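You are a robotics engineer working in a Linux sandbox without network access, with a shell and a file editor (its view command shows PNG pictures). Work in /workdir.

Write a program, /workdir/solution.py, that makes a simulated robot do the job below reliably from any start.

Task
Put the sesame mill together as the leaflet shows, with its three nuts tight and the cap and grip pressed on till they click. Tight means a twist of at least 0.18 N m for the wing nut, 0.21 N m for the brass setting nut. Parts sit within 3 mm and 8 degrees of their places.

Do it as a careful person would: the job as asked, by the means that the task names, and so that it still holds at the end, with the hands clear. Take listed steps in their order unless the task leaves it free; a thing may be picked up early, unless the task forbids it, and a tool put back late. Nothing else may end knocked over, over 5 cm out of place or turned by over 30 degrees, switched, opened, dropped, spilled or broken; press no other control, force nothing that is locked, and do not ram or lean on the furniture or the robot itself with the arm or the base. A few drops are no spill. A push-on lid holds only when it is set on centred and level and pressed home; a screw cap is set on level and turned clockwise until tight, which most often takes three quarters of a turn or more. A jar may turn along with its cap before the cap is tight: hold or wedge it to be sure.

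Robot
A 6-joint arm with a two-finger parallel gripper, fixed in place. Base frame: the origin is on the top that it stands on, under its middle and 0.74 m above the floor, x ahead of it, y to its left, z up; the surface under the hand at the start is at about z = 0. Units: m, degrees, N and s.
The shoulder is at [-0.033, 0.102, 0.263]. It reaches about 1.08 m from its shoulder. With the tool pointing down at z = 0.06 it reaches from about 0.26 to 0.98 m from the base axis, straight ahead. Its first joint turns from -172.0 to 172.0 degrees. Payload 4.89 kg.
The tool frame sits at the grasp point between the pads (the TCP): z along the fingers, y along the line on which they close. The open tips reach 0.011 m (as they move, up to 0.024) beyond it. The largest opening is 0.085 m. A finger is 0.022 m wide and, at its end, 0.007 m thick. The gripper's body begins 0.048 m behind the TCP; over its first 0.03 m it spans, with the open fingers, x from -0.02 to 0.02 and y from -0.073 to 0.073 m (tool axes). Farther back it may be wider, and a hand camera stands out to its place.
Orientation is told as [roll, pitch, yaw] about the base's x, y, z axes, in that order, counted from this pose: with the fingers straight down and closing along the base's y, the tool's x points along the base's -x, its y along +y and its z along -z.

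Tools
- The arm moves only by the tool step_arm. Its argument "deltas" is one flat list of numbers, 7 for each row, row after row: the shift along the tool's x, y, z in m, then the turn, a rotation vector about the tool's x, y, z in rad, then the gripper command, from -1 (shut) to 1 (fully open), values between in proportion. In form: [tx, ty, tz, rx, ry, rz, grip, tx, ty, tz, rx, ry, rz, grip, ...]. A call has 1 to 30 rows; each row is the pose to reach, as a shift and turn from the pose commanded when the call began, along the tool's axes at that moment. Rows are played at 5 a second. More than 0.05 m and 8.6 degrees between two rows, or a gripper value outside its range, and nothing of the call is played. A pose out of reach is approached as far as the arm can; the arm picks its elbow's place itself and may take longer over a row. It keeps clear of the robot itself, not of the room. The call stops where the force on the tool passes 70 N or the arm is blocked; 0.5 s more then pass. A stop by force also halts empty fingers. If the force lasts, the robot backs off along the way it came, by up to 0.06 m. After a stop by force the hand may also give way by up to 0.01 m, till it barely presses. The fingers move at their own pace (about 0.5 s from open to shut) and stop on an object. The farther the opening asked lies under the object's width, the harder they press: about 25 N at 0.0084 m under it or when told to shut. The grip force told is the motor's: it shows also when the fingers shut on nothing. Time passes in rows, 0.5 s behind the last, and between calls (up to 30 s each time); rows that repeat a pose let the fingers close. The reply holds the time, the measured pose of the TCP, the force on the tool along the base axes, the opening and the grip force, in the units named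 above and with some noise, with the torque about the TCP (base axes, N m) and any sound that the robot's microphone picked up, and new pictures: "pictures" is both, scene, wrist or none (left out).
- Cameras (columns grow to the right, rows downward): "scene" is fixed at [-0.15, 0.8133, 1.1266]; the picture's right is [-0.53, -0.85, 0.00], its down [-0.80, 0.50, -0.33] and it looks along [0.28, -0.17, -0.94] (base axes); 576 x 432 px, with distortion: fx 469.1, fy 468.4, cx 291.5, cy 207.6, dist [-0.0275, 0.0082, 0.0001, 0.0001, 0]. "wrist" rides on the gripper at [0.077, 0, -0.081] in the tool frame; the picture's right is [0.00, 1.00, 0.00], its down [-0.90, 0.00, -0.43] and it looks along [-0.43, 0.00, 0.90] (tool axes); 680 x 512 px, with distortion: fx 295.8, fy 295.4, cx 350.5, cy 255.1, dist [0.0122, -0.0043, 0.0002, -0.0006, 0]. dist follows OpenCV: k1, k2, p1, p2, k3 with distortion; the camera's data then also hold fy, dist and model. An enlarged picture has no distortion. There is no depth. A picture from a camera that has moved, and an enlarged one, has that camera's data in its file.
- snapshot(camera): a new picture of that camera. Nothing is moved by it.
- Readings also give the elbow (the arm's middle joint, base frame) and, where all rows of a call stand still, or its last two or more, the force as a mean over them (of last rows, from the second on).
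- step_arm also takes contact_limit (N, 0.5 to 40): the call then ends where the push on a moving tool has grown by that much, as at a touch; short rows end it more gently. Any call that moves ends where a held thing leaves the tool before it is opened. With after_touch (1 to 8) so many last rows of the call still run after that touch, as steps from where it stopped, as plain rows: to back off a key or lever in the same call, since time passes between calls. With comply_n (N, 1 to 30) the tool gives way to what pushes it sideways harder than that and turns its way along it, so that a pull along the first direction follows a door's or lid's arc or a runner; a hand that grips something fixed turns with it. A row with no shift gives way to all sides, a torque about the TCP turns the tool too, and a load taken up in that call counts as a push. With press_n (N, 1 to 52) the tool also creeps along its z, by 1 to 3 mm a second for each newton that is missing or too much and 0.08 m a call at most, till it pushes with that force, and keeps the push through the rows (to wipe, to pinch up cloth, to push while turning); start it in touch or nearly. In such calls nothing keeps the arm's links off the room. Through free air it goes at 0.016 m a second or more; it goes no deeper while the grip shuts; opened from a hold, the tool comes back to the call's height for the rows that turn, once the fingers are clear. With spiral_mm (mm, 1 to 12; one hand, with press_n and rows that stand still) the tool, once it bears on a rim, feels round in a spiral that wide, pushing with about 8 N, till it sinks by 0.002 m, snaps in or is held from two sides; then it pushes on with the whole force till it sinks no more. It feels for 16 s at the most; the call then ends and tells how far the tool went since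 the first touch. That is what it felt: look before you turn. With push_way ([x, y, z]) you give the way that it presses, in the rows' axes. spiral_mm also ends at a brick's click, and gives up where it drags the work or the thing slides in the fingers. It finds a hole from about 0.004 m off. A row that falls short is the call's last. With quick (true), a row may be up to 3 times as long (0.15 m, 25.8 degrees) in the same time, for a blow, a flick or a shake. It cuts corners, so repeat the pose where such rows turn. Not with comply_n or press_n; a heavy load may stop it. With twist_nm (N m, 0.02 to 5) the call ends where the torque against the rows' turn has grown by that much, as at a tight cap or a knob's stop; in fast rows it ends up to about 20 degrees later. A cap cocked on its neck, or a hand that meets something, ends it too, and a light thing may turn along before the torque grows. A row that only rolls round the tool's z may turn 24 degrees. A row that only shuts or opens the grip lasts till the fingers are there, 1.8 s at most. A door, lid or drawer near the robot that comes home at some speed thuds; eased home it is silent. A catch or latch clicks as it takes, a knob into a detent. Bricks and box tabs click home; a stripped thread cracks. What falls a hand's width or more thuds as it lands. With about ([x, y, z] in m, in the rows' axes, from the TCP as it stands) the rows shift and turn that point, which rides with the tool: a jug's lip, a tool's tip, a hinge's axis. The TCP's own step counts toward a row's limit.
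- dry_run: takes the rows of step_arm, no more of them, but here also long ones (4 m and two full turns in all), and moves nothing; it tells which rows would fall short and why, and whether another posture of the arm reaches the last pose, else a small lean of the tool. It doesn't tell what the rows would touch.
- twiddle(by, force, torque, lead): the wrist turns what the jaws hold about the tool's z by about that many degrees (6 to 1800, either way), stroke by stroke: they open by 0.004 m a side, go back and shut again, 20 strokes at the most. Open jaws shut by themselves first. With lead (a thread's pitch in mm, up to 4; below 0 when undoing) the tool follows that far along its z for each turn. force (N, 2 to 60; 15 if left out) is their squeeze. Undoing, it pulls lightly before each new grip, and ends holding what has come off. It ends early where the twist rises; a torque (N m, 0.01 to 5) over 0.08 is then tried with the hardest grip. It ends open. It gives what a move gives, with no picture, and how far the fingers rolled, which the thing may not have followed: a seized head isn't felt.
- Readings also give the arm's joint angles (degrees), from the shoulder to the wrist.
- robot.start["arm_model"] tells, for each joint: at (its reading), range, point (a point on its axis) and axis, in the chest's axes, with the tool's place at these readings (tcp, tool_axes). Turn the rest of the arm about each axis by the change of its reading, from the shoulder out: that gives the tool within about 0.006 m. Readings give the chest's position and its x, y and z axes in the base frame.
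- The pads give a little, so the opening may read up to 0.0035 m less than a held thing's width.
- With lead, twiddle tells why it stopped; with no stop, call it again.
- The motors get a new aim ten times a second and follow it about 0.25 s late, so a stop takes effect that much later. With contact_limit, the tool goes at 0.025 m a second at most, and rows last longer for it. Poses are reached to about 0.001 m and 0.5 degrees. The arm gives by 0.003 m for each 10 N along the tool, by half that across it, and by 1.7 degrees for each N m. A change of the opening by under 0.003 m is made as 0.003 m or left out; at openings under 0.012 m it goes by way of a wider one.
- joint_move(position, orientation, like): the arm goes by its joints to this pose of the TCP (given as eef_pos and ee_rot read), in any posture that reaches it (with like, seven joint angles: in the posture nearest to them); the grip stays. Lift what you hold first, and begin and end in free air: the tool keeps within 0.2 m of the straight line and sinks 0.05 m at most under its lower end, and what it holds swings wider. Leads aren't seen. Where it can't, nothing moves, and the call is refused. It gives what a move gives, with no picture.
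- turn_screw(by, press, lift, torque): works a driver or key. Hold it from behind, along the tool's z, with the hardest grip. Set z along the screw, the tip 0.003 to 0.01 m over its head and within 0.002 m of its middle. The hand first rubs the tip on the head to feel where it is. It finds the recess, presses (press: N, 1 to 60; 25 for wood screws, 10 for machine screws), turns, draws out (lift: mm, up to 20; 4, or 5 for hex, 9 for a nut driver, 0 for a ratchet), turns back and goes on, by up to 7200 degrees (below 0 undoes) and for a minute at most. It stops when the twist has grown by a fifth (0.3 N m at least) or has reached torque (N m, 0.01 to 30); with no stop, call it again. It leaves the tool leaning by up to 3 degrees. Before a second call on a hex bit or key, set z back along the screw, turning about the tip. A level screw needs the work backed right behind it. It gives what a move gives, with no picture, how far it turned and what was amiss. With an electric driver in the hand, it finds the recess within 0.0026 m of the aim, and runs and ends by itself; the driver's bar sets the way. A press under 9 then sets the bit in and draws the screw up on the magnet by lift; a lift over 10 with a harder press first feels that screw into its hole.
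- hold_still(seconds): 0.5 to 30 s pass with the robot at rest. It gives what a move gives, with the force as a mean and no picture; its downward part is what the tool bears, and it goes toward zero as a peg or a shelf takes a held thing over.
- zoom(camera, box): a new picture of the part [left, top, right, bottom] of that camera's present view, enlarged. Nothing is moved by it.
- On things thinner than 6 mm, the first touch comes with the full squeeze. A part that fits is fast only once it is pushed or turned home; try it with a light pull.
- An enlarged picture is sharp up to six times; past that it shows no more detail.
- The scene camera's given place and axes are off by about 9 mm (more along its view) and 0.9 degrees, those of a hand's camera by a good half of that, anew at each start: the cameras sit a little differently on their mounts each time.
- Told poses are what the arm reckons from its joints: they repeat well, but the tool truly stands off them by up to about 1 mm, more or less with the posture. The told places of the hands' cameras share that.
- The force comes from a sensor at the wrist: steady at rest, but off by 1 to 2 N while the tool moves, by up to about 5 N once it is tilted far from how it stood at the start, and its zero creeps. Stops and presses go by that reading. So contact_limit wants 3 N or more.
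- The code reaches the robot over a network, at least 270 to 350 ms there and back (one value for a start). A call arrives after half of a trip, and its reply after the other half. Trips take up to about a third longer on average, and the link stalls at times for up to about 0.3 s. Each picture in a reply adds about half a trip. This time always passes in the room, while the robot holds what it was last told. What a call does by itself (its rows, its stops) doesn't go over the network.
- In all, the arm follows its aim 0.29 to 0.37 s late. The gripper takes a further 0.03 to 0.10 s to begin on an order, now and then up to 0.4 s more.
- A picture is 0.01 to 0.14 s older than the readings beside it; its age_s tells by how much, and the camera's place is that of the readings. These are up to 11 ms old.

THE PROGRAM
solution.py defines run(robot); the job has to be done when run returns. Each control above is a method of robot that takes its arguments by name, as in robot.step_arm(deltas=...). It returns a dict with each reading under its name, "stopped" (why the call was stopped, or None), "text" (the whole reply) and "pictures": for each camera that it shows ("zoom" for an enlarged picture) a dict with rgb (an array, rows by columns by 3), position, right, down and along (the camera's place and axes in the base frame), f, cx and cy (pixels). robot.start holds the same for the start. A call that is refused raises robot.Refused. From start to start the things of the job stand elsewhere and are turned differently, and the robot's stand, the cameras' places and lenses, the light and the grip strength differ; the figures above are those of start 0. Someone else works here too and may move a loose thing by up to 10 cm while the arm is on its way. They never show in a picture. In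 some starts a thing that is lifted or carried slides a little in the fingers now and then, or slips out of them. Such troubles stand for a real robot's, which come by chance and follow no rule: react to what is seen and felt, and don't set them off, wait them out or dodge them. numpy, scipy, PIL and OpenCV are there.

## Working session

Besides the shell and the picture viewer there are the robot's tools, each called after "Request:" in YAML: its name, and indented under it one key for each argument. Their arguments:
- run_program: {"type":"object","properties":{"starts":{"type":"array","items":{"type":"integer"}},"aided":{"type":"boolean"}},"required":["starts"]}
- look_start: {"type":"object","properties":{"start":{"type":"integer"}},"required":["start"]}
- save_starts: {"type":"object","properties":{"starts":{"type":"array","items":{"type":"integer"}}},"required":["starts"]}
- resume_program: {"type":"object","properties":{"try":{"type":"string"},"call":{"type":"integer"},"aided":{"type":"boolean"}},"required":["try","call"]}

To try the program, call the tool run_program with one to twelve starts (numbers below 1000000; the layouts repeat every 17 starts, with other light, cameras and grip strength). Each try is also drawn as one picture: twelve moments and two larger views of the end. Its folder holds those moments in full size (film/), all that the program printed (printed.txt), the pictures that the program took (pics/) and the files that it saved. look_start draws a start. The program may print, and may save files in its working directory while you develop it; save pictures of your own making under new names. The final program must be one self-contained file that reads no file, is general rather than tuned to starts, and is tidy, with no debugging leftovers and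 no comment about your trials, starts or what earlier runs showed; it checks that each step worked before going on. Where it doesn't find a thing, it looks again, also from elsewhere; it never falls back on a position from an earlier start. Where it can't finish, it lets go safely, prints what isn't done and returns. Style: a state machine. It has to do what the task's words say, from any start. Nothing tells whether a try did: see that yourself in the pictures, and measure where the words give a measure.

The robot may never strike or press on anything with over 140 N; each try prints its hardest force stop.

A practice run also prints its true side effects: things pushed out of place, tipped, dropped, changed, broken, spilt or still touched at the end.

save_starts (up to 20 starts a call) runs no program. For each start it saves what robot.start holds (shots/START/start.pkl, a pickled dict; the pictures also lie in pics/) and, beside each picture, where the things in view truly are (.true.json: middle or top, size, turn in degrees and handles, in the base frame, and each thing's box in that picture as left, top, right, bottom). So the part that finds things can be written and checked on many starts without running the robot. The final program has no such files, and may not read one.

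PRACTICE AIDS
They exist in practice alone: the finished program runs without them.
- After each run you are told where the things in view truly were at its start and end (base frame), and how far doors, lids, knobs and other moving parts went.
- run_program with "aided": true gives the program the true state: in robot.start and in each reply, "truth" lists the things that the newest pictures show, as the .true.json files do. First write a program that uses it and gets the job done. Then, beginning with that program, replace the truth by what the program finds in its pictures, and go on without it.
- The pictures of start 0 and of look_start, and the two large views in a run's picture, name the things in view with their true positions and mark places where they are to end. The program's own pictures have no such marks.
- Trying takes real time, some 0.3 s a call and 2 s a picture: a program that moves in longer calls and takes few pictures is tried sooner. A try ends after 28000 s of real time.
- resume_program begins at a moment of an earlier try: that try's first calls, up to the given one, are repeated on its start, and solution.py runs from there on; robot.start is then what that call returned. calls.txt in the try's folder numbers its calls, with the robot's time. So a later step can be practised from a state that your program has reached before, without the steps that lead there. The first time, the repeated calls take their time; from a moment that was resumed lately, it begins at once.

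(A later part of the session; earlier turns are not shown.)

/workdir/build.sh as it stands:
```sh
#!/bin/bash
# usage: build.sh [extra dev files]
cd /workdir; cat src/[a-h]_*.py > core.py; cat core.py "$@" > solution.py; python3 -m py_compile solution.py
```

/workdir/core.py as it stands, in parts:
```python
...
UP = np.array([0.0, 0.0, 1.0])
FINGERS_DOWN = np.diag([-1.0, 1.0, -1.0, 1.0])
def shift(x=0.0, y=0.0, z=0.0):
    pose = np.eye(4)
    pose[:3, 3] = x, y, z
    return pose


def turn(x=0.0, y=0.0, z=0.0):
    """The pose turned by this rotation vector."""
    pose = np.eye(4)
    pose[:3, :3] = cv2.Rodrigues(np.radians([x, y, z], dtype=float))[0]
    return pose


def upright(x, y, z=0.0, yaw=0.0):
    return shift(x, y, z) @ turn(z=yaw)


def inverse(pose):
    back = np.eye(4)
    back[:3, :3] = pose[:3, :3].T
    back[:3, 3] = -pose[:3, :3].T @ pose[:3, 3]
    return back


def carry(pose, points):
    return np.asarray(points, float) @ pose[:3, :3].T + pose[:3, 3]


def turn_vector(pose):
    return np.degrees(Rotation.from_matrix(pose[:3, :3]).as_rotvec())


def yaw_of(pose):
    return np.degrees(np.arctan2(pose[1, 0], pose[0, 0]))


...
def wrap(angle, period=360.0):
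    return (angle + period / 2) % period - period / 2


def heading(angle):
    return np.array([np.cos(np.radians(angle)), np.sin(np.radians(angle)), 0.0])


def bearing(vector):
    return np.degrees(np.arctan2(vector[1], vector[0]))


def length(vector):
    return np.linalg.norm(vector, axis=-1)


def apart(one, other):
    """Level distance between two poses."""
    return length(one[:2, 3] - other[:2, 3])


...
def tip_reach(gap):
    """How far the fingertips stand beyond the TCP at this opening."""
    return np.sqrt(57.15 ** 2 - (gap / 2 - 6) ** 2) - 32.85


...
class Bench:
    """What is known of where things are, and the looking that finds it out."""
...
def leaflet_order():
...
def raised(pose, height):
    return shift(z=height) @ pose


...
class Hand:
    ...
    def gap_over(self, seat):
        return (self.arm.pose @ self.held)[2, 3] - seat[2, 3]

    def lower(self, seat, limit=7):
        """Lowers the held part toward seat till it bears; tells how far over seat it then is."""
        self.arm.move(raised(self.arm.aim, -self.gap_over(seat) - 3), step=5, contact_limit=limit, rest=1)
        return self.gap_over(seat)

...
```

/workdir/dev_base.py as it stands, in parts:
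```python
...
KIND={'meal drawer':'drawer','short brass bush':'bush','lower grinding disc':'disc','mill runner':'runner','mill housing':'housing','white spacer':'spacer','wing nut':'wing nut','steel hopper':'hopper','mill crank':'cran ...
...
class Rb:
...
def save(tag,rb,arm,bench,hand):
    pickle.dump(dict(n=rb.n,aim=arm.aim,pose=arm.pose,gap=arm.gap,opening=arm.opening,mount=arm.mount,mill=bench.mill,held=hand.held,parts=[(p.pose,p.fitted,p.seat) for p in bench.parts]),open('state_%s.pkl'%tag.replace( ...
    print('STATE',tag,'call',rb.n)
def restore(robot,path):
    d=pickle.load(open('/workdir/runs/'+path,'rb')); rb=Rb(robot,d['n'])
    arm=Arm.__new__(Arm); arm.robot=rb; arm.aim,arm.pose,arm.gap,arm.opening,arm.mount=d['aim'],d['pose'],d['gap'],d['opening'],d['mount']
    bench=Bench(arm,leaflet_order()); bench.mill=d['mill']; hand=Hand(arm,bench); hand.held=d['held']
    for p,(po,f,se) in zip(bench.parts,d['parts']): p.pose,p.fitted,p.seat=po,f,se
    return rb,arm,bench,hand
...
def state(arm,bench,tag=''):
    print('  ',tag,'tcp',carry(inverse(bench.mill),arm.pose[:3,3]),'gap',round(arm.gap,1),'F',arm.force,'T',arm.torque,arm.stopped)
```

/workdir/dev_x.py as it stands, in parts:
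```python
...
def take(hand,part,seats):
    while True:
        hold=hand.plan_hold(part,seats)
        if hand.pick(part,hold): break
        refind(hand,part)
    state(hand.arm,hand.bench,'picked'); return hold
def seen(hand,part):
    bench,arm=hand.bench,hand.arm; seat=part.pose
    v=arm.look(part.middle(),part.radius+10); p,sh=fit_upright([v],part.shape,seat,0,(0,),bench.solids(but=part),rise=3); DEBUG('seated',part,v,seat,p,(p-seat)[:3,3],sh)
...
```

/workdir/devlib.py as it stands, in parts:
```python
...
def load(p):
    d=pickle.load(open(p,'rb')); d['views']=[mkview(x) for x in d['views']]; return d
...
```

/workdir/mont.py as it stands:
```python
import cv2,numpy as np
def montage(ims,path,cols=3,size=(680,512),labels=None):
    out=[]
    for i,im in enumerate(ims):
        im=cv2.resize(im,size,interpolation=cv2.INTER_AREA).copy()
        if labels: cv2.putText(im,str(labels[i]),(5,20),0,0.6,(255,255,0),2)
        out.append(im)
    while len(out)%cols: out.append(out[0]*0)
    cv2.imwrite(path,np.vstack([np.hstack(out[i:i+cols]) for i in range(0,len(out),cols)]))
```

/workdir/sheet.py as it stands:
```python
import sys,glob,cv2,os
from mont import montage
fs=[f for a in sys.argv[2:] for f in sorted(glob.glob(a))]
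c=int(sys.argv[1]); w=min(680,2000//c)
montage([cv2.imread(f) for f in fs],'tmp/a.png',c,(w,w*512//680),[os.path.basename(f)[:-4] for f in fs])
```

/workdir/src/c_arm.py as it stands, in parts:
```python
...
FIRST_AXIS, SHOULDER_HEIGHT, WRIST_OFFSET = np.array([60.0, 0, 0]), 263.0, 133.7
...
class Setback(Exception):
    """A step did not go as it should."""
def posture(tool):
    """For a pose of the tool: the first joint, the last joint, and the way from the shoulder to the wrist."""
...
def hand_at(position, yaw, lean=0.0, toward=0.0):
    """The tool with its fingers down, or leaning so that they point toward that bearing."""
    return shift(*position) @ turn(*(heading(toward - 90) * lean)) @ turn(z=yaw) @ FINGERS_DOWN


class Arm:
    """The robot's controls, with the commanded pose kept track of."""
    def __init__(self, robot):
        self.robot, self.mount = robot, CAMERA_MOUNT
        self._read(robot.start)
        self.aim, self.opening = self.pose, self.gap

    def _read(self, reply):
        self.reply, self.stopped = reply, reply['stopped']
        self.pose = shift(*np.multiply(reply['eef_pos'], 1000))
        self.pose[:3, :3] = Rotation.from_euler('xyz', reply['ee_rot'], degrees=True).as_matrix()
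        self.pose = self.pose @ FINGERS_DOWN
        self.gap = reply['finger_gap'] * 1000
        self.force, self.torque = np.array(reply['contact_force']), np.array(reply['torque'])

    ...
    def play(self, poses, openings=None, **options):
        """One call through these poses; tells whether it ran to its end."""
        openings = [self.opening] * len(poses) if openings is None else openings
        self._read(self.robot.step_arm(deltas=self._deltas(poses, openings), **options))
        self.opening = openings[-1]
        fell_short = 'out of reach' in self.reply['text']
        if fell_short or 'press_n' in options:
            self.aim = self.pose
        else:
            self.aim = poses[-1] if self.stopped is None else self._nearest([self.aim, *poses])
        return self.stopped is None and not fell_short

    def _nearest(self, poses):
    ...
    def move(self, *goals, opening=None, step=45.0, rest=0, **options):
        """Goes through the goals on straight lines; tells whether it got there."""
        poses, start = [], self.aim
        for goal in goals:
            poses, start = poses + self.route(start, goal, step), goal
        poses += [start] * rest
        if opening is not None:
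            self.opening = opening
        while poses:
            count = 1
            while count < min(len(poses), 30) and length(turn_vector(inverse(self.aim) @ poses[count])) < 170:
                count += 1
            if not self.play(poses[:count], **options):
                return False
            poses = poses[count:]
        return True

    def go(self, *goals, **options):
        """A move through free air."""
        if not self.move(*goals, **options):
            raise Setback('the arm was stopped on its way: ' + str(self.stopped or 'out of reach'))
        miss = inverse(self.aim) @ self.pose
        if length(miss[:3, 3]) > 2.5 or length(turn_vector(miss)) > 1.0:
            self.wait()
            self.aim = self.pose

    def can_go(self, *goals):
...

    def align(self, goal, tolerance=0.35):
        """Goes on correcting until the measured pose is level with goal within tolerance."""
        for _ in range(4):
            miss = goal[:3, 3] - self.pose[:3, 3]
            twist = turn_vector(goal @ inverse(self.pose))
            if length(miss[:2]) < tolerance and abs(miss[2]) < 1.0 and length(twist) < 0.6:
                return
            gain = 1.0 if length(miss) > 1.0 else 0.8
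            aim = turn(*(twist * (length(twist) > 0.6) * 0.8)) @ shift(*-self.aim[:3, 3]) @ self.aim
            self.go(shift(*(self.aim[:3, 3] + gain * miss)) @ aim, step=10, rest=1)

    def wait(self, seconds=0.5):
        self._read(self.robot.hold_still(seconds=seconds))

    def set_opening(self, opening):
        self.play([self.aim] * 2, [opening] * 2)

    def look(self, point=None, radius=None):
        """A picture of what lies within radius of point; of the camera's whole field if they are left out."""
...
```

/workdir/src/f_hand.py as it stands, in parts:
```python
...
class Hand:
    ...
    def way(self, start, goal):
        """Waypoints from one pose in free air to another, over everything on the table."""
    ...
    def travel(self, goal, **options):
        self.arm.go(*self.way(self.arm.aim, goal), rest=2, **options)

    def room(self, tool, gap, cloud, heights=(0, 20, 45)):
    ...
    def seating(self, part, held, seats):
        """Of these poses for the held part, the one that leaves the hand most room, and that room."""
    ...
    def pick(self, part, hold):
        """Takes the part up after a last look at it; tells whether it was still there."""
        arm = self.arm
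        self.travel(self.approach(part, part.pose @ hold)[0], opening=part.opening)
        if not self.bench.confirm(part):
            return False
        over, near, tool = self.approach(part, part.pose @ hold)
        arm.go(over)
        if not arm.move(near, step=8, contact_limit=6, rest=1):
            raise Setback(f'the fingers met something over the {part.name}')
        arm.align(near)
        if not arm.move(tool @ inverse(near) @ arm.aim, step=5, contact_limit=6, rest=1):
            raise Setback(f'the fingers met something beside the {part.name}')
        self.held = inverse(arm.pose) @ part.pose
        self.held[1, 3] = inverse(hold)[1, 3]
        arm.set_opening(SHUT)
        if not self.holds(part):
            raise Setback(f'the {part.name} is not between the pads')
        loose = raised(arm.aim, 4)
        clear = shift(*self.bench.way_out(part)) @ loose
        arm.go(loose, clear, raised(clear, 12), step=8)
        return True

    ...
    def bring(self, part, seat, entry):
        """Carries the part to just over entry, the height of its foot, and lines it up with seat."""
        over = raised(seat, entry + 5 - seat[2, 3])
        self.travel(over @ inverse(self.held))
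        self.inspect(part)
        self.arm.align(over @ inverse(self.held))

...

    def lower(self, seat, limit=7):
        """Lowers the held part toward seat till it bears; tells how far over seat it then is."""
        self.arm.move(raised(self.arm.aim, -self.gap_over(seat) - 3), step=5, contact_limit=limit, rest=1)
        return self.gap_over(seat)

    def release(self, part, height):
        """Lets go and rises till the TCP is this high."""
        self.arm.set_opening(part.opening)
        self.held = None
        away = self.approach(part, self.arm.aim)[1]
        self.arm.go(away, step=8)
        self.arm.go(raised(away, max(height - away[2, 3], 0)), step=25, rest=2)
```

Request:
resume_program:
  try: "014_start4"
  call: 194
  aided: true

```text
start 4: the program ran to its end; ended at 457 s after 30 calls; force stops 3, the hardest at 70 N; side effects: none; picture: runs/015_start4/film.png
truly, at the start (base frame, m): meal drawer middle [0.322, 0.489, 0.017], turned -108.0 degrees; short brass bush middle [0.067, 0.678, 0.007], turned -90.0 degrees; lower grinding disc middle [0.101, 0.906, 0.006], turned -76.0 degrees; mill runner middle [0.138, 0.795, 0.033], turned -73.0 degrees; mill housing middle [0.219, 0.954, 0.022], turned -71.0 degrees; white spacer middle [0.079, 0.22, 0.006], turned -56.0 degrees; white spacer middle [0.394, 0.284, 0.006], turned -96.0 degrees; steel hopper middle [0.277, 0.722, 0.016], turned -88.0 degrees; mill crank middle [0.386, 0.37, 0.012], turned -93.0 degrees; blue collar middle [0.272, 0.319, 0.004], turned -128.0 degrees; wing nut middle [0.331, 0.397, 0.01], turned -118.0 degrees; wing nut middle [0.318, 0.335, 0.01], turned -89.0 degrees; crank grip middle [0.212, 0.425, 0.018], turned -98.0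 degrees; brass setting nut middle [0.071, 0.58, 0.007], turned -77.0 degrees; axle cap middle [0.256, 0.384, 0.008], turned -77.0 degrees
truly, at the end (base frame, m): meal drawer middle [0.239, 0.6, 0.025], turned -90.0 degrees; lower grinding disc middle [0.25, 0.6, 0.06], turned 90.0 degrees; mill runner middle [0.25, 0.6, 0.1], turned -90.0 degrees; mill housing middle [0.25, 0.6, 0.076], turned 90.0 degrees; white spacer middle [0.25, 0.536, 0.068], turned 180.0 degrees; white spacer middle [0.25, 0.663, 0.068], turned 120.0 degrees; steel hopper middle [0.277, 0.722, 0.016], turned -88.0 degrees; mill crank middle [0.386, 0.37, 0.012], turned -93.0 degrees; blue collar middle [0.272, 0.319, 0.004], turned -128.0 degrees; wing nut middle [0.25, 0.536, 0.089], turned 166.0 degrees; wing nut middle [0.318, 0.335, 0.01], turned -89.0 degrees; crank grip middle [0.212, 0.425, 0.018], turned -98.0 degrees; brass setting nut middle [0.071, 0.58, 0.007], turned -77.0 degrees; axle cap middle [0.256, 0.384, 0.008], turned -77.0 degrees; mill leaflet middle [0.54, 0.638, 0.133], turned -95.0 degrees; thumb nut middle [0.223, 0.126, 0.009], turned 180.0 degrees
  confirm first wing nut [ 0.65 -0.26  0.  ] 0.75
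   picked tcp [  81.65 -203.33   42.6 ] gap 14.0 F [ 0.3 -0.2 -0.2] T [ 0.03  0.03 -0.01] None
  inspect first wing nut [ 0.56  0.09 -0.08  0.07 -1.21] 0.81
STATE wn_over call 213
foot 81.82593796501733
   touch tcp [ -0.04 -63.84 108.7 ] gap 14.0 F [-0.2 -0.1 -0.5] T [ 0.01 -0.03  0.02] None
STATE wn_touch call 214
foot 79.82 roll -120 [0.7 0.  0. ] [0. 0. 0.] stopped in row 4: the force on the tool passed its limit at 70 N (the readings are from after the stop); the commanded pose is now the measured one []
foot 80.43 roll -107 [-0.2 -2.   0.3] [ 0.17 -0.06 -0.03] stopped in row 3: the force on the tool passed its limit at 70 N (the readings are from after the stop); the commanded pose is now the measured one []
foot 79.65 roll -62 [3.8 4.9 3.2] [ 0.04 -0.11  0.06] None []
foot 79.66 roll -17 [9.6 4.4 2. ] [ 0.1  -0.26  0.07] None []
foot 79.37 roll 28 [15.9 -0.8  2.5] [ 0.   -0.41  0.05] None []
foot 79.37 roll 46 [1.1 0.1 1.3] [0.01 0.02 0.03] stopped in row 4: the force on the tool passed its limit at 70 N (the readings are from after the stop); the commanded pose is now the measured one []
foot 79.36 roll 91 [-2.7 -4.6  3.4] [-0.21  0.03  0.03] None []
STATE wn_turned call 221
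[{'name': 'wing nut', 'centre': [0.332, 0.396, 0.01], 'size': [0.034, 0.014, 0.019], 'yaw': -118.0, 'tilt': 0, 'foot_top_z': [0.0, 0.019]}, {'name': 'wing nut', 'centre': [0.318, 0.335, 0.01], 'size': [0.034, 0.014, 0.019], 'yaw': -89.0, 'tilt': 0, 'foot_top_z': [0.0, 0.019]}, {'name': 'wing nut', 'centre': [0.332, 0.396, 0.025], 'size': [0.034, 0.014, 0.019], 'yaw': -118.0, 'tilt': 0, 'foot_top_z': [0.016, 0.035]}, {'name': 'wing nut', 'centre': [0.25, 0.536, 0.105], 'size': [0.034, 0.014, 0.019], 'yaw': 30.0, 'tilt': 0, 'foot_top_z': [0.095, 0.114]}, {'name': 'wing nut', 'centre': [0.25, 0.536, 0.089], 'size': [0.034, 0.014, 0.019], 'yaw': 166.0, 'tilt': 0, 'foot_top_z': [0.079, 0.098]}]
```

```bash
cd /workdir; cat > dev_y.py <<'E'
def extra(arm): return [l for l in arm.reply['text'].split('\n') if l.split(':')[0] not in ('time','eef_pos','ee_rot','contact_force','torque','finger_gap','gripper_force','joint angles','elbow','chest position','chest axes','mean force') and not l.startswith('joints allow')]
def run(robot):
    rb,arm,bench,hand=restore(robot,'015_start4/state_wn_over.pkl'); M=bench.mill
    part=bench.parts[7]; axis=carry(M@part.seat,(0,0,-74)); y0=yaw_of(M)
    seat=upright(*axis[:2],80,y0+145); 
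    tool=raised(seat,15)@inverse(hand.held)
    if abs(wrap(yaw_of(tool@FINGERS_DOWN)-y0-145))>90: seat=seat@turn(z=180); tool=raised(seat,15)@inverse(hand.held)
    arm.go(tool,rest=2); arm.align(tool)
    hand.lower(raised(seat,-1),4); print('foot',hand.gap_over(M)); state(arm,bench,'touch')
    def turn_about(by,per,**k):
        n=int(np.ceil(abs(by)/per)); return arm.play([arm.aim@shift(z=by/360*i/n)@turn(z=by*i/n) for i in range(1,n+1)]+[arm.aim@shift(z=by/360)@turn(z=by)],**k)
    turn_about(110,12,twist_nm=.1); print('foot %.2f'%hand.gap_over(M),arm.force,arm.torque,extra(arm))
    yaw=yaw_of(arm.pose@FINGERS_DOWN); foot=79.5
    def stand(yaw,foot): return hand_at(axis+UP*(foot+7),yaw,7,bearing(M[:3,3]-axis))@shift(z=4-tip_reach(14))
    for i in range(22):
        arm.set_opening(24)
        yaw=min((yaw,yaw+180),key=lambda y:abs(posture(stand(y,foot))[1]+85))
        arm.go(raised(arm.aim,20),raised(stand(yaw,foot),20),rest=1)
        arm.move(stand(yaw,foot),step=7,contact_limit=5,rest=1); arm.set_opening(0)
        f0,t0=arm.force,arm.torque@arm.pose[:3,2]; g=arm.gap
        ok=turn_about(180,12,twist_nm=.08)
        y2=yaw_of(arm.pose@FINGERS_DOWN); foot-=((yaw-y2)%360)/360; 
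        print(i,'turned %.0f foot %.1f gap %.1f'%((yaw-y2)%360,foot,g),f0,round(t0,3),arm.force,round(arm.torque@arm.pose[:3,2],3),[x[:60] for x in extra(arm)]); yaw=y2
        if not ok:
            save('wn_tight%d'%i,rb,arm,bench,hand)
            for j in range(14):
                turn_about(4,4); tq=arm.torque@arm.pose[:3,2]; print('   %.1f'%yaw_of(arm.pose@FINGERS_DOWN),round(tq,3),arm.gap,extra(arm))
                if abs(tq)>.45: break
            break
    arm.set_opening(26); arm.go(raised(arm.aim,40),rest=2); rb.truth={}
    v=arm.look(carry(M@part.seat,(0,0,15)),30); cv2.imwrite('wn.jpg',v.rgb[...,::-1]); print([t for t in rb.truth.values() if t['name']=='wing nut'])
E
./build.sh dev_base.py dev_x.py dev_y.py
```

```text
(no output)
```

Request:
resume_program:
  try: "015_start4"
  call: 213
  aided: true

```text
start 4: the program ran to its end; ended at 682 s after 97 calls; force stops 0; side effects: none; picture: runs/016_start4/film.png
truly, at the start (base frame, m): meal drawer middle [0.322, 0.489, 0.017], turned -108.0 degrees; short brass bush middle [0.067, 0.678, 0.007], turned -90.0 degrees; lower grinding disc middle [0.101, 0.906, 0.006], turned -76.0 degrees; mill runner middle [0.138, 0.795, 0.033], turned -73.0 degrees; mill housing middle [0.219, 0.954, 0.022], turned -71.0 degrees; white spacer middle [0.079, 0.22, 0.006], turned -56.0 degrees; white spacer middle [0.394, 0.284, 0.006], turned -96.0 degrees; steel hopper middle [0.277, 0.722, 0.016], turned -88.0 degrees; mill crank middle [0.386, 0.37, 0.012], turned -93.0 degrees; blue collar middle [0.272, 0.319, 0.004], turned -128.0 degrees; wing nut middle [0.331, 0.397, 0.01], turned -118.0 degrees; wing nut middle [0.318, 0.335, 0.01], turned -89.0 degrees; crank grip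 middle [0.212, 0.425, 0.018], turned -98.0 degrees; brass setting nut middle [0.071, 0.58, 0.007], turned -77.0 degrees; axle cap middle [0.256, 0.384, 0.008], turned -77.0 degrees
truly, at the end (base frame, m): meal drawer middle [0.239, 0.6, 0.025], turned -90.0 degrees; mill runner middle [0.25, 0.6, 0.1], turned -90.0 degrees; mill housing middle [0.25, 0.6, 0.076], turned 90.0 degrees; white spacer middle [0.25, 0.536, 0.068], turned 180.0 degrees; white spacer middle [0.25, 0.663, 0.068], turned 120.0 degrees; steel hopper middle [0.277, 0.722, 0.016], turned -88.0 degrees; blue collar middle [0.272, 0.319, 0.004], turned -128.0 degrees; wing nut middle [0.25, 0.536, 0.083], turned -173.0 degrees; wing nut middle [0.318, 0.335, 0.01], turned -89.0 degrees; crank grip middle [0.212, 0.425, 0.018], turned -98.0 degrees; brass setting nut middle [0.071, 0.58, 0.007], turned -77.0 degrees; axle cap middle [0.256, 0.384, 0.008], turned -77.0 degrees; mill leaflet middle [0.54, 0.638, 0.133], turned -95.0 degrees
foot 88.32593796501735
   touch tcp [  1.26 -64.04 115.2 ] gap 14.0 F [ 0.  -0.2 -0.3] T [ 0.03 -0.01  0.01] stopped in row 4: the force on the tool changed by as much as was asked; the commanded pose now lies on the row's line, as far along as the tool got
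foot 88.33 [-0.1 -0.7  0. ] [ 0.11 -0.01  0.01] []
0 turned 180 foot 79.0 gap 14.3 [ 1.8 -2.   1.1] 0.007 [-0.1 -0.5  3.3] -0.045 []
1 turned 180 foot 78.5 gap 14.3 [ 0.1 -0.6  0.8] -0.034 [-0.7 -0.5  3.4] -0.058 []
2 turned 180 foot 78.0 gap 13.7 [ 0.9 -0.9  1.1] -0.056 [-1.1 -0.2  3.1] -0.061 []
3 turned 180 foot 77.5 gap 13.7 [ 1.7 -1.8  0.8] -0.049 [-0.1  0.9  0.5] -0.061 []
4 turned 180 foot 77.0 gap 13.7 [ 0.9 -1.9  0.8] -0.054 [0.2 0.9 0.5] -0.045 []
5 turned 180 foot 76.5 gap 13.7 [ 0.2 -0.6  1. ] -0.042 [-1.   0.2  2.9] -0.067 []
6 turned 180 foot 76.0 gap 13.7 [-0.4  0.4  0.6] -0.031 [-0.7  0.4  3.2] -0.053 []
7 turned 180 foot 75.5 gap 13.7 [ 0.7 -0.8  0.9] -0.044 [-0.9  0.3  3.7] -0.062 []
8 turned 180 foot 75.0 gap 13.7 [ 0.2 -0.5  0.9] -0.049 [-1.3  0.   3.4] -0.061 []
9 turned 180 foot 74.5 gap 13.7 [-0.3  0.2  0.8] -0.043 [-1.1 -0.1  3.4] -0.06 []
10 turned 180 foot 74.0 gap 13.7 [ 0.8 -0.9  1.2] -0.055 [-1.2 -0.6  3.5] -0.07 []
11 turned 180 foot 73.5 gap 13.7 [ 1.5 -1.8  0.6] -0.049 [ 1.2 -1.6  3.6] -0.058 []
12 turned 18 foot 73.4 gap 13.7 [ 0.2 -0.9  1.3] -0.047 [ 0.1 -0.1  1.1] 0.136 ['stopped in row 4: the torque grew by the amount asked; the c']
STATE wn_tight12 call 298
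   -167.5 -0.169 13.700000000000001 []
   -171.4 -0.184 13.700000000000001 []
   -175.4 -0.244 13.700000000000001 []
   -179.4 -0.316 13.700000000000001 []
   176.9 -0.344 13.700000000000001 []
   173.0 -0.407 14.0 []
   169.1 -0.402 14.0 []
   165.2 -0.463 14.3 []
[{'name': 'wing nut', 'centre': [0.25, 0.536, 0.083], 'size': [0.034, 0.014, 0.019], 'yaw': -173.0, 'tilt': 0, 'foot_top_z': [0.074, 0.093]}, {'name': 'wing nut', 'centre': [0.318, 0.335, 0.01], 'size': [0.034, 0.014, 0.019], 'yaw': -89.0, 'tilt': 0, 'foot_top_z': [0.0, 0.019]}]
```

```bash
cd /workdir; grep -A1 -E "^(21[4-9]|220) " runs/016_start4/replies.txt | cut -c1-160;  grep -A1 -E "^(20[0-9]|21[0-4]) " runs/015_start4/replies.txt | cut -c1-160 | grep -v zoom; python3 - <<'E'
from devlib import *
d=pickle.load(open('runs/015_start4/state_wn_over.pkl','rb')); print(d['held'], turn_vector(FINGERS_DOWN@d['held'])); print(d['mill']@[0,-64,0,1])
E
python3 sheet.py 3 'runs/015_start4/d0*.jpg' runs/016_start4/wn.jpg
```

```text
214 step_arm {'deltas': 11}
   time: 443.1 | eef_pos: [0.2504, 0.5354, 0.1223] | ee_rot: [-0.1, -0.3, 146.0] | contact_force: [-0.2, -0.1, -0.4] | mean force: [0.15, -0.21, -0.29] | torque
215 step_arm {'deltas': 2}
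   time: 444.4 | eef_pos: [0.2513, 0.5365, 0.122] | ee_rot: [-0.1, -0.3, 146.0] | contact_force: [0.2, -0.2, -0.4] | torque: [0.03, 0.01, 0.0] | finger_gap: 0.0
216 step_arm {'deltas': 2}
   time: 445.8 | eef_pos: [0.2507, 0.5354, 0.1219] | ee_rot: [-0.1, -0.3, 146.0] | contact_force: [0.0, -0.2, -0.6] | torque: [0.03, -0.01, 0.01] | finger_gap: 
217 step_arm {'deltas': 2}
   time: 447.2 | eef_pos: [0.2503, 0.5364, 0.1217] | ee_rot: [-0.1, -0.3, 146.0] | contact_force: [0.4, -0.4, -0.2] | torque: [0.06, 0.04, 0.01] | finger_gap: 0
218 step_arm {'deltas': 2}
   time: 448.6 | eef_pos: [0.2504, 0.5364, 0.1218] | ee_rot: [-0.1, -0.3, 146.0] | contact_force: [0.1, -0.3, -0.4] | torque: [0.05, 0.01, 0.0] | finger_gap: 0.
219 step_arm {'deltas': 5, 'contact_limit': 4}
   time: 450.1 | eef_pos: [0.2516, 0.5361, 0.1152] | ee_rot: [-0.1, -0.3, 146.0] | contact_force: [0.0, -0.2, -0.3] | torque: [0.03, -0.01, 0.01] | finger_gap: 
220 step_arm {'deltas': 11, 'twist_nm': 0.1}
   time: 453.3 | eef_pos: [0.2511, 0.5359, 0.1152] | ee_rot: [0.3, -0.3, 36.1] | contact_force: [-0.1, -0.7, 0.0] | torque: [0.11, -0.01, 0.01] | finger_gap: 0.
200 step_arm {'deltas': 2}
   time: 416.5 | eef_pos: [0.3318, 0.3964, 0.0416] | ee_rot: [-0.1, -0.4, 63.0] | contact_force: [0.2, 0.2, -0.3] | torque: [-0.01, 0.01, 0.03] | finger_gap: 0.
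201 step_arm {'deltas': 2}
   time: 417.9 | eef_pos: [0.3311, 0.3972, 0.0405] | ee_rot: [-0.1, -0.4, 63.0] | contact_force: [0.2, 0.0, -0.1] | torque: [0.02, 0.01, 0.02] | finger_gap: 0.0
202 step_arm {'deltas': 2}
   time: 419.2 | eef_pos: [0.3321, 0.3967, 0.0416] | ee_rot: [-0.1, -0.4, 63.0] | contact_force: [0.0, 0.3, 0.0] | torque: [-0.05, -0.01, 0.0] | finger_gap: 0.0
203 step_arm {'deltas': 2}
   time: 420.6 | eef_pos: [0.3321, 0.3967, 0.0416] | ee_rot: [-0.1, -0.4, 63.0] | contact_force: [0.1, 0.3, 0.2] | torque: [-0.03, 0.0, 0.0] | finger_gap: 0.026
204 step_arm {'deltas': 4, 'contact_limit': 6}
   time: 422.4 | eef_pos: [0.3319, 0.3967, 0.0268] | ee_rot: [-0.1, -0.4, 63.0] | contact_force: [-0.1, -0.1, 0.1] | torque: [0.02, -0.03, 0.02] | finger_gap: 0
205 step_arm {'deltas': 2}
   time: 424.0 | eef_pos: [0.3319, 0.3967, 0.0268] | ee_rot: [-0.1, -0.4, 63.0] | contact_force: [-0.4, -0.1, 0.5] | mean force: [0.07, -0.06, 0.25] | torque: [
206 step_arm {'deltas': 4}
   time: 425.7 | eef_pos: [0.3318, 0.3967, 0.0426] | ee_rot: [-0.1, -0.4, 63.0] | contact_force: [0.3, -0.2, -0.2] | torque: [0.03, 0.03, -0.01] | finger_gap: 0
207 step_arm {'deltas': 30}
   time: 432.7 | eef_pos: [0.25, 0.5362, 0.1217] | ee_rot: [-0.1, -0.3, -150.2] | contact_force: [0.5, -0.5, 0.2] | mean force: [0.35, 0.08, -0.43] | torque: [0
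208 step_arm {'deltas': 1}
   time: 433.9 | eef_pos: [0.25, 0.5363, 0.1219] | ee_rot: [-0.1, -0.3, -150.3] | contact_force: [-0.2, -0.2, 0.3] | mean force: [0.21, -0.29, 0.12] | torque: [
   3.95 times; it has an f, cx and cy of its own
210 step_arm {'deltas': 2}
   time: 435.8 | eef_pos: [0.25, 0.5362, 0.1218] | ee_rot: [-0.1, -0.3, -149.2] | contact_force: [0.1, -0.4, -0.1] | torque: [0.06, -0.01, 0.01] | finger_gap: 0
211 step_arm {'deltas': 2}
   time: 437.2 | eef_pos: [0.2514, 0.5365, 0.1218] | ee_rot: [-0.1, -0.3, -149.3] | contact_force: [0.2, -0.2, -0.2] | torque: [0.02, 0.02, 0.0] | finger_gap: 0
212 step_arm {'deltas': 2}
   time: 438.5 | eef_pos: [0.2514, 0.5365, 0.1218] | ee_rot: [-0.1, -0.3, -149.3] | contact_force: [0.3, -0.1, -0.1] | torque: [0.01, 0.02, 0.01] | finger_gap: 
213 step_arm {'deltas': 2}
   time: 439.9 | eef_pos: [0.25, 0.5362, 0.1218] | ee_rot: [-0.1, -0.3, -149.3] | contact_force: [-0.2, -0.5, 0.0] | torque: [0.08, -0.05, 0.0] | finger_gap: 0.
214 step_arm {'deltas': 4, 'contact_limit': 3.5}
   time: 441.7 | eef_pos: [0.2503, 0.5363, 0.1087] | ee_rot: [-0.1, -0.3, -149.3] | contact_force: [-0.2, -0.1, -0.5] | torque: [0.01, -0.03, 0.02] | finger_gap
[[ 1.    0.02 -0.01 -0.28]
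 [ 0.02 -1.   -0.    0.1 ]
 [-0.01  0.   -1.   26.88]
 [ 0.    0.    0.    1.  ]] [  0.73  -0.16 178.87]
[250.34 536.14  -0.     1.  ]
```

View /workdir/tmp/a.png

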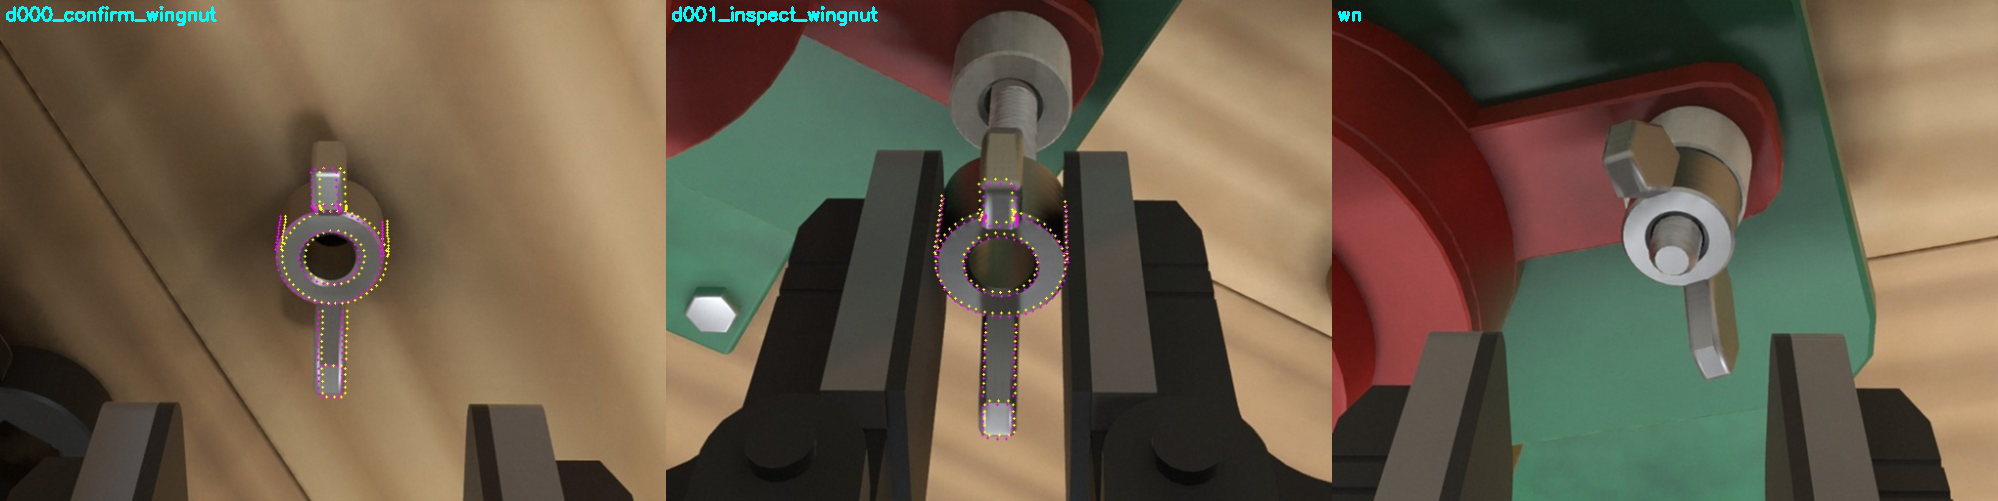

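```bash
cd /workdir; cat > dev_y.py <<'E'
def run(robot):
    rb=Rb(robot); arm=Arm(rb)
    P=hand_at((250,600,260),40)
    def jm(P):
        e=Rotation.from_matrix((P@FINGERS_DOWN)[:3,:3]).as_euler('xyz',degrees=True); t=arm.reply['time']
        arm._read(rb.joint_move(position=[float(v) for v in P[:3,3]/1000],orientation=[float(v) for v in e],like=arm.reply['joint angles'])); arm.aim=P
        print('jm',round(arm.reply['time']-t,1),err(),arm.reply['text'][-150:].replace('\n','|'))
    t=heading(bearing(P[:3,3]-FIRST_AXIS)+90); r=heading(bearing(P[:3,3]-FIRST_AXIS))
    def err():
        e=arm.pose[:3,3]-arm.aim[:3,3]; return '(%.1f %.1f %.1f|%.1f %.1f %.1f)'%(e@t,e@r,e[2],*turn_vector(arm.pose@inverse(arm.aim)))
    arm.go(shift(3,2,10)@P,rest=1); jm(P)
    for name,prof in dict(fast=[40,0,0,0],five=[6,6,0,0,0],ramp=[6,6,4,2,1,0,0],slow=[4,4,3,2.4,1.8,1.2,.6,0,0],dither=[3,3,-2.2,-2.2,1.6,1.6,-1.1,-1.1,0,0],norest=[6,6,0]).items():
        out=[]
        for d in (t,-t,r,-r,t+r,-t-r):
            arm.play([shift(*(d*k))@P for k in prof]); out.append(err())
        print(name,*out)
    for k in range(3):
        arm.wait(1); print('wait',err())
    for d in (t,-t,r,-r):
        arm.play([shift(*(d*k))@P for k in [40,0,0,0]]); a=err(); arm.move(raised(P,-20),step=5,contact_limit=7); print(a,'down',err()); arm.go(P)
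    for d in (t,-t,r,-r):
        arm.play([shift(*(d*k))@P for k in [40,0,0,0]]); a=err(); arm.play([shift(*(t*1.2*(-1)**k*(k<6)))@raised(P,-2*k) for k in range(8)],contact_limit=7); print(a,'wiggle',err()); arm.go(P)
E
./build.sh dev_base.py dev_x.py dev_y.py
```

```text
(no output)
```

Request:
resume_program:
  try: "010_start5"
  call: 2

```text
start 5: the program crashed; ended at 13 s after 7 calls; force stops 0; side effects: none; picture: runs/017_start5/film.png
truly, at the start (base frame, m): meal drawer middle [0.344, 0.494, 0.017], turned -112.0 degrees; short brass bush middle [0.083, 0.743, 0.007], turned -121.0 degrees; lower grinding disc middle [0.155, 0.863, 0.006], turned -58.0 degrees; mill runner middle [0.07, 0.829, 0.033], turned -82.0 degrees; mill housing middle [0.28, 0.937, 0.022], turned -64.0 degrees; white spacer middle [0.216, 0.236, 0.006], turned -76.0 degrees; white spacer middle [0.411, 0.251, 0.006], turned -97.0 degrees; steel hopper middle [0.369, 0.681, 0.016], turned -75.0 degrees; mill crank middle [0.267, 0.355, 0.012], turned -92.0 degrees; blue collar middle [0.08, 0.355, 0.004], turned -61.0 degrees; wing nut middle [0.098, 0.425, 0.01], turned -79.0 degrees; wing nut middle [0.323, 0.401, 0.01], turned -87.0 degrees; crank grip middle [0.188, 0.505, 0.018], turned -67.0 degrees; brass setting nut middle [0.12, 0.491, 0.007], turned -113.0 degrees; axle cap middle [0.177, 0.374, 0.008], turned -93.0 degrees; mill leaflet middle [0.55, 0.578, 0.133], turned -91.0 degrees
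truly, at the end (base frame, m): meal drawer middle [0.344, 0.494, 0.017], turned -112.0 degrees; short brass bush middle [0.083, 0.743, 0.007], turned -121.0 degrees; lower grinding disc middle [0.155, 0.863, 0.006], turned -58.0 degrees; mill runner middle [0.07, 0.829, 0.033], turned -82.0 degrees; mill housing middle [0.28, 0.937, 0.022], turned -64.0 degrees; white spacer middle [0.216, 0.236, 0.006], turned -76.0 degrees; white spacer middle [0.411, 0.251, 0.006], turned -97.0 degrees; steel hopper middle [0.369, 0.681, 0.016], turned -75.0 degrees; mill crank middle [0.267, 0.355, 0.012], turned -92.0 degrees; blue collar middle [0.08, 0.355, 0.004], turned -61.0 degrees; wing nut middle [0.098, 0.425, 0.01], turned -79.0 degrees; wing nut middle [0.323, 0.401, 0.01], turned -87.0 degrees; crank grip middle [0.188, 0.505, 0.018], turned -67.0 degrees; brass setting nut middle [0.12, 0.491, 0.007], turned -113.0 degrees; axle cap middle [0.177, 0.374, 0.008], turned -93.0 degrees; mill leaflet middle [0.55, 0.578, 0.133], turned -91.0 degrees
jm 1.2 (0.2 -0.3 -0.2|-0.2 0.2 0.1) 3.1, 89.9, 20.0]|elbow: [0.1319, 0.139, 0.658]|chest position: [-0.0, -0.0001, 0.2629]|chest axes: [[1.0, 0.0, 0.0], [0.0, 1.0, 0.0], [0.0, 0.0, 1.0]]
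Traceback (most recent call last):
  File "solution.py", line 1201, in run
    arm.play([shift(*(d*k))@P for k in prof]); out.append(err())
    ~~~~~~~~^^^^^^^^^^^^^^^^^^^^^^^^^^^^^^^^^
  File "solution.py", line 652, in play
    self._read(self.robot.step_arm(deltas=self._deltas(poses, openings), **options))
               ~~~~~~~~~~~~~~~~~~~^^^^^^^^^^^^^^^^^^^^^^^^^^^^^^^^^^^^^^^^^^^^^^^^^
  File "solution.py", line 1120, in f
    r=a(**k); s.n+=1
Refused: row 1 steps farther than a row can; nothing moved
```

```bash
cd /workdir; sed -i 's/for d in (t,-t,r,-r,t+r,-t-r)/for d in (t,-t,r,-r,(t+r)*.71,(-t-r)*.71)/' dev_y.py; ./build.sh dev_base.py dev_x.py dev_y.py
```

```text
(no output)
```

Request:
resume_program:
  try: "010_start5"
  call: 2

```text
start 5: the program ran to its end; ended at 133 s after 65 calls; force stops 0; side effects: none; picture: runs/018_start5/film.png
truly, at the start (base frame, m): meal drawer middle [0.344, 0.494, 0.017], turned -112.0 degrees; short brass bush middle [0.083, 0.743, 0.007], turned -121.0 degrees; lower grinding disc middle [0.155, 0.863, 0.006], turned -58.0 degrees; mill runner middle [0.07, 0.829, 0.033], turned -82.0 degrees; mill housing middle [0.28, 0.937, 0.022], turned -64.0 degrees; white spacer middle [0.216, 0.236, 0.006], turned -76.0 degrees; white spacer middle [0.411, 0.251, 0.006], turned -97.0 degrees; steel hopper middle [0.369, 0.681, 0.016], turned -75.0 degrees; mill crank middle [0.267, 0.355, 0.012], turned -92.0 degrees; blue collar middle [0.08, 0.355, 0.004], turned -61.0 degrees; wing nut middle [0.098, 0.425, 0.01], turned -79.0 degrees; wing nut middle [0.323, 0.401, 0.01], turned -87.0 degrees; crank grip middle [0.188, 0.505, 0.018], turned -67.0 degrees; brass setting nut middle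 [0.12, 0.491, 0.007], turned -113.0 degrees; axle cap middle [0.177, 0.374, 0.008], turned -93.0 degrees; mill leaflet middle [0.55, 0.578, 0.133], turned -91.0 degrees
truly, at the end (base frame, m): meal drawer middle [0.344, 0.494, 0.017], turned -112.0 degrees; short brass bush middle [0.083, 0.743, 0.007], turned -121.0 degrees; lower grinding disc middle [0.155, 0.863, 0.006], turned -58.0 degrees; mill runner middle [0.07, 0.829, 0.033], turned -82.0 degrees; mill housing middle [0.28, 0.937, 0.022], turned -64.0 degrees; white spacer middle [0.216, 0.236, 0.006], turned -76.0 degrees; white spacer middle [0.411, 0.251, 0.006], turned -97.0 degrees; steel hopper middle [0.369, 0.681, 0.016], turned -75.0 degrees; mill crank middle [0.267, 0.355, 0.012], turned -92.0 degrees; blue collar middle [0.08, 0.355, 0.004], turned -61.0 degrees; wing nut middle [0.098, 0.425, 0.01], turned -79.0 degrees; wing nut middle [0.323, 0.401, 0.01], turned -87.0 degrees; crank grip middle [0.188, 0.505, 0.018], turned -67.0 degrees; brass setting nut middle [0.12, 0.491, 0.007], turned -113.0 degrees; axle cap middle [0.177, 0.374, 0.008], turned -93.0 degrees; mill leaflet middle [0.55, 0.578, 0.133], turned -91.0 degrees
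jm 1.2 (-0.3 -0.5 0.0|0.0 0.0 0.0) 3.5, 90.0, 20.1]|elbow: [0.1309, 0.138, 0.659]|chest position: [-0.0, -0.0001, 0.2629]|chest axes: [[1.0, 0.0, 0.0], [0.0, 1.0, 0.0], [0.0, 0.0, 1.0]]
fast (0.3 -0.2 0.0|0.0 0.0 0.0) (-0.0 0.3 -0.2|0.0 0.0 0.0) (-0.1 0.1 -0.2|0.0 0.0 0.0) (0.0 -0.2 -0.2|0.0 0.0 0.0) (0.0 0.0 -0.1|0.0 0.0 0.0) (-0.0 0.2 0.0|0.0 0.0 0.0)
five (-0.1 0.0 0.0|0.0 0.0 0.0) (-0.4 0.1 -0.2|0.0 0.0 0.0) (-0.4 0.0 0.0|0.0 0.0 0.0) (-0.3 -0.1 -0.2|0.0 0.0 0.0) (-0.2 -0.0 -0.2|0.0 0.0 0.0) (0.1 0.2 -0.3|0.0 0.0 0.0)
ramp (0.2 0.5 -0.4|0.0 0.0 0.0) (-0.1 0.0 -0.3|0.0 0.0 0.0) (-0.5 0.2 -0.5|0.0 0.0 0.0) (-0.4 0.1 0.5|0.0 0.0 0.0) (-0.1 0.6 0.3|0.0 0.0 0.0) (0.6 0.0 0.0|0.0 0.0 0.0)
slow (0.3 0.3 0.0|0.0 0.0 0.0) (0.2 -0.1 0.0|0.0 0.0 0.0) (-0.2 0.1 -0.3|0.0 0.0 0.0) (-0.0 -0.1 -0.5|0.0 0.0 0.0) (0.2 0.4 -0.5|0.0 0.0 0.0) (-0.2 -0.6 0.4|0.0 0.0 0.0)
dither (-0.4 0.0 0.0|0.0 0.0 0.0) (-0.3 -0.1 -0.1|0.0 0.0 0.0) (-0.0 0.3 -0.5|0.0 0.0 0.0) (-0.2 0.6 -0.5|0.0 0.0 0.0) (-0.6 -0.3 0.1|0.0 0.0 0.0) (0.7 0.3 0.1|0.0 0.0 0.0)
norest (0.7 0.1 0.0|0.0 0.0 0.0) (-0.4 0.2 0.1|0.0 0.0 0.0) (-0.2 0.2 0.2|0.0 0.0 0.0) (-0.2 0.1 0.1|0.0 0.0 0.0) (-0.2 -0.0 0.1|0.0 0.0 0.0) (-0.0 0.3 0.1|0.0 0.0 0.0)
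wait (0.1 0.3 0.1|0.0 0.0 0.0)
wait (0.1 0.3 0.1|0.0 0.0 0.0)
wait (0.1 0.3 0.1|0.0 0.0 0.0)
(-0.5 0.2 0.2|0.0 0.0 0.0) down (0.1 0.2 0.3|0.0 0.0 0.0)
(0.0 -0.3 -0.5|0.0 0.0 0.0) down (-0.1 -0.3 -0.1|0.0 0.0 0.0)
(0.0 -0.3 -0.3|0.0 0.0 0.0) down (0.1 -0.3 -0.1|0.0 0.0 0.0)
(-0.0 -0.1 0.0|0.0 0.0 0.0) down (0.1 -0.1 -0.2|0.0 0.0 0.0)
(0.2 0.0 -0.1|0.0 0.0 0.0) wiggle (0.2 -0.2 -0.2|0.0 0.0 0.0)
(-0.3 0.2 0.2|0.0 0.0 0.0) wiggle (-0.4 -0.2 0.3|0.0 0.0 0.0)
(0.0 0.0 0.3|0.0 0.0 0.0) wiggle (-0.8 -0.2 0.2|0.0 0.0 0.0)
(-0.3 -0.1 -0.5|0.0 0.0 0.0) wiggle (-0.2 -0.2 -0.3|0.0 0.0 0.0)
```

```bash
cd /workdir; python3 - <<'E'
s=open('src/c_arm.py').read()
a=s.index("    def align(self"); b=s.index("    def wait(self")
s=s[:a]+'''    def sync(self):
        """In free air: makes the commanded pose exactly known again after a stop."""
        if not self.exact:
            angles = Rotation.from_matrix((self.aim @ FINGERS_DOWN)[:3, :3]).as_euler('xyz', degrees=True)
            self._read(self.robot.joint_move(position=(self.aim[:3, 3] / 1000).tolist(), orientation=angles.tolist(),
                                             like=self.reply['joint angles']))
            self.exact = self.stopped is None

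    def land(self, goal):
        """Comes to rest at goal; the joints stick in short moves, so a miss is mended by a new run-up."""
        self.go(goal, rest=2)
        for attempt in range(3):
            if apart(self.pose, goal) < 0.5:
                return
            aside = shift(*(heading(bearing(goal[:3, 3] - FIRST_AXIS) + 60 + 120 * attempt) * 7 + 3 * UP)) @ goal
            self.go(aside, aside, goal, rest=3)

'''+s[b:]
s=s.replace('''        miss = inverse(self.aim) @ self.pose
        if length(miss[:3, 3]) > 2.5 or length(turn_vector(miss)) > 1.0:
            self.wait()
            self.aim = self.pose
''','')
s=s.replace("self.aim, self.opening = self.pose, self.gap","self.aim, self.opening, self.exact = self.pose, self.gap, False")
s=s.replace('''        return self.stopped is None and not fell_short
''','''        ended = self.stopped is None and not fell_short
        self.exact &= ended and 'press_n' not in options
        return ended
''')
s=s.replace('''        while poses:
            count = 1
            while count < min(len(poses), 30) and length(turn_vector(inverse(self.aim) @ poses[count])) < 170:
                count += 1
            if not self.play(poses[:count], **options):
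                return False
            poses = poses[count:]
        return True
''','''        calls = -(-len(poses) // 30)
        size = -(-len(poses) // calls)
        return all(self.play(poses[first:first + size], **options) for first in range(0, len(poses), size))
''')
open('src/c_arm.py','w').write(s)
s=open('src/f_hand.py').read()
s=s.replace('''        arm.go(over)
        if not arm.move(near, step=8, contact_limit=6, rest=1):
            raise Setback(f'the fingers met something over the {part.name}')
        arm.align(near)
        if not arm.move(tool @ inverse(near) @ arm.aim, step=5, contact_limit=6, rest=1):
            raise Setback(f'the fingers met something beside the {part.name}')
''','''        if not arm.move(over, near, tool, step=8, contact_limit=6, rest=2):
            raise Setback(f'the fingers met something beside the {part.name}')
''')
s=s.replace("        self.arm.align(over @ inverse(self.held))","        self.arm.land(over @ inverse(self.held))")
s=s.replace('''        self.arm.go(*self.way(self.arm.aim, goal), rest=2, **options)
''','''        self.arm.sync()
        self.arm.go(*self.way(self.arm.aim, goal), rest=2, **options)
''')
s=s.replace("def lower(self, seat, limit=7)","def lower(self, seat, limit=12)").replace("-self.gap_over(seat) - 3)","-self.gap_over(seat) - 2.5)")
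open('src/f_hand.py','w').write(s)
s=open('dev_base.py').read()
s=s.replace("arm.robot=rb; arm.aim,","arm.robot=rb; arm.exact=False; arm.aim,").replace("    bench=Bench(arm,leaflet_order()); bench.mill=d['mill']","    arm.wait(); bench=Bench(arm,leaflet_order()); bench.mill=d['mill']")
open('dev_base.py','w').write(s)
E
cat >> dev_x.py <<'E'
def extra(arm): return [l[:90] for l in arm.reply['text'].split('\n') if l.split(':')[0] not in ('time','eef_pos','ee_rot','contact_force','torque','finger_gap','gripper_force','joint angles','elbow','chest position','chest axes','mean force') and not l.startswith('joints allow')]
def turn_about(arm,by,per,pitch=1,**k):
    n=int(np.ceil(abs(by)/per)); return arm.play([arm.aim@shift(z=pitch*by/360*i/n)@turn(z=by*i/n) for i in list(range(1,n+1))+[n]],**k)
def twist(arm): return -arm.torque@arm.pose[:3,2]
def screw(hand,part):
    bench,arm=hand.bench,hand.arm; M=bench.mill; wing=part.kind=='wing nut'
    axis=carry(M@part.seat,(0,0,0))*(1,1,0); z0=part.seat[2,3]
    seats=lambda hold:[M@part.seat@shift(z=6)@turn(z=a) for a in range(0,360,15)]
    hold=take(hand,part,seats); seat,room=hand.seating(part,hand.held,seats(hold))
    hand.bring(part,seat,part.entry); print('left',hand.lower(seat,10),room,extra(arm))
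    yaw=yaw_of(arm.pose@FINGERS_DOWN); foot=z0+hand.gap_over(M@part.seat); tilt=7*wing; pitch=1 if wing else 1.25; by=180 if wing else 300
    def stand(yaw,foot): return hand_at(axis+UP*(foot+7),yaw,tilt,bearing(M[:3,3]-axis))@shift(z=4-tip_reach(part.width))
    for i in range(22):
        arm.set_opening(part.width+10)
        if wing:
            yaw=min((yaw,yaw+180),key=lambda y:abs(posture(stand(y,foot))[1]+85))
            arm.go(raised(arm.aim,20),raised(stand(yaw,foot),20),rest=1); arm.sync()
            arm.move(stand(yaw,foot),step=7,contact_limit=5,rest=1)
        else:
            yaw=posture(stand(0,foot))[0]+152; arm.go(stand(yaw,foot),rest=1); arm.sync()
        arm.set_opening(0)
        f0,t0=arm.force,twist(arm); g=arm.gap; r0=posture(arm.pose)[1]
        ok=turn_about(arm,by,12,pitch,twist_nm=.09); went=posture(arm.pose)[1]-r0
        yaw=yaw_of(arm.pose@FINGERS_DOWN); foot=max(foot-pitch*went/360,z0)
        print(i,'turned %.0f foot %.1f gap %.1f'%(went,foot,g),f0,round(t0,3),arm.force,round(twist(arm),3),[x[:60] for x in extra(arm)])
        if not ok:
            out=[]
            for j in range(20):
                turn_about(arm,3,3,0); out.append('%.1f:%.2f'%(posture(arm.pose)[1],twist(arm)-t0))
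                if twist(arm)-t0>.33: break
            print(*out,extra(arm)); break
    hand.release(part,215); part.pose=M@part.seat; part.pose=upright(*part.pose[:3,3],yaw); part.fitted=True; seen(hand,part)
    print([(t['foot_top_z'],t['yaw']) for t in arm.robot.truth.values() if KIND.get(t['name']) in (part.kind,'crank')][-3:])
E
cat > dev_y.py <<'E'
def run(robot):
    rb,arm,bench,hand=restore(robot,'014_start4/state_second_spacer.pkl'); M=bench.mill
    for part in bench.parts[7:13]:
        (screw if 'nut' in part.kind else put)(hand,part); save(part.name,rb,arm,bench,hand)
E
./build.sh dev_base.py dev_x.py dev_y.py
```

```text
(no output)
```

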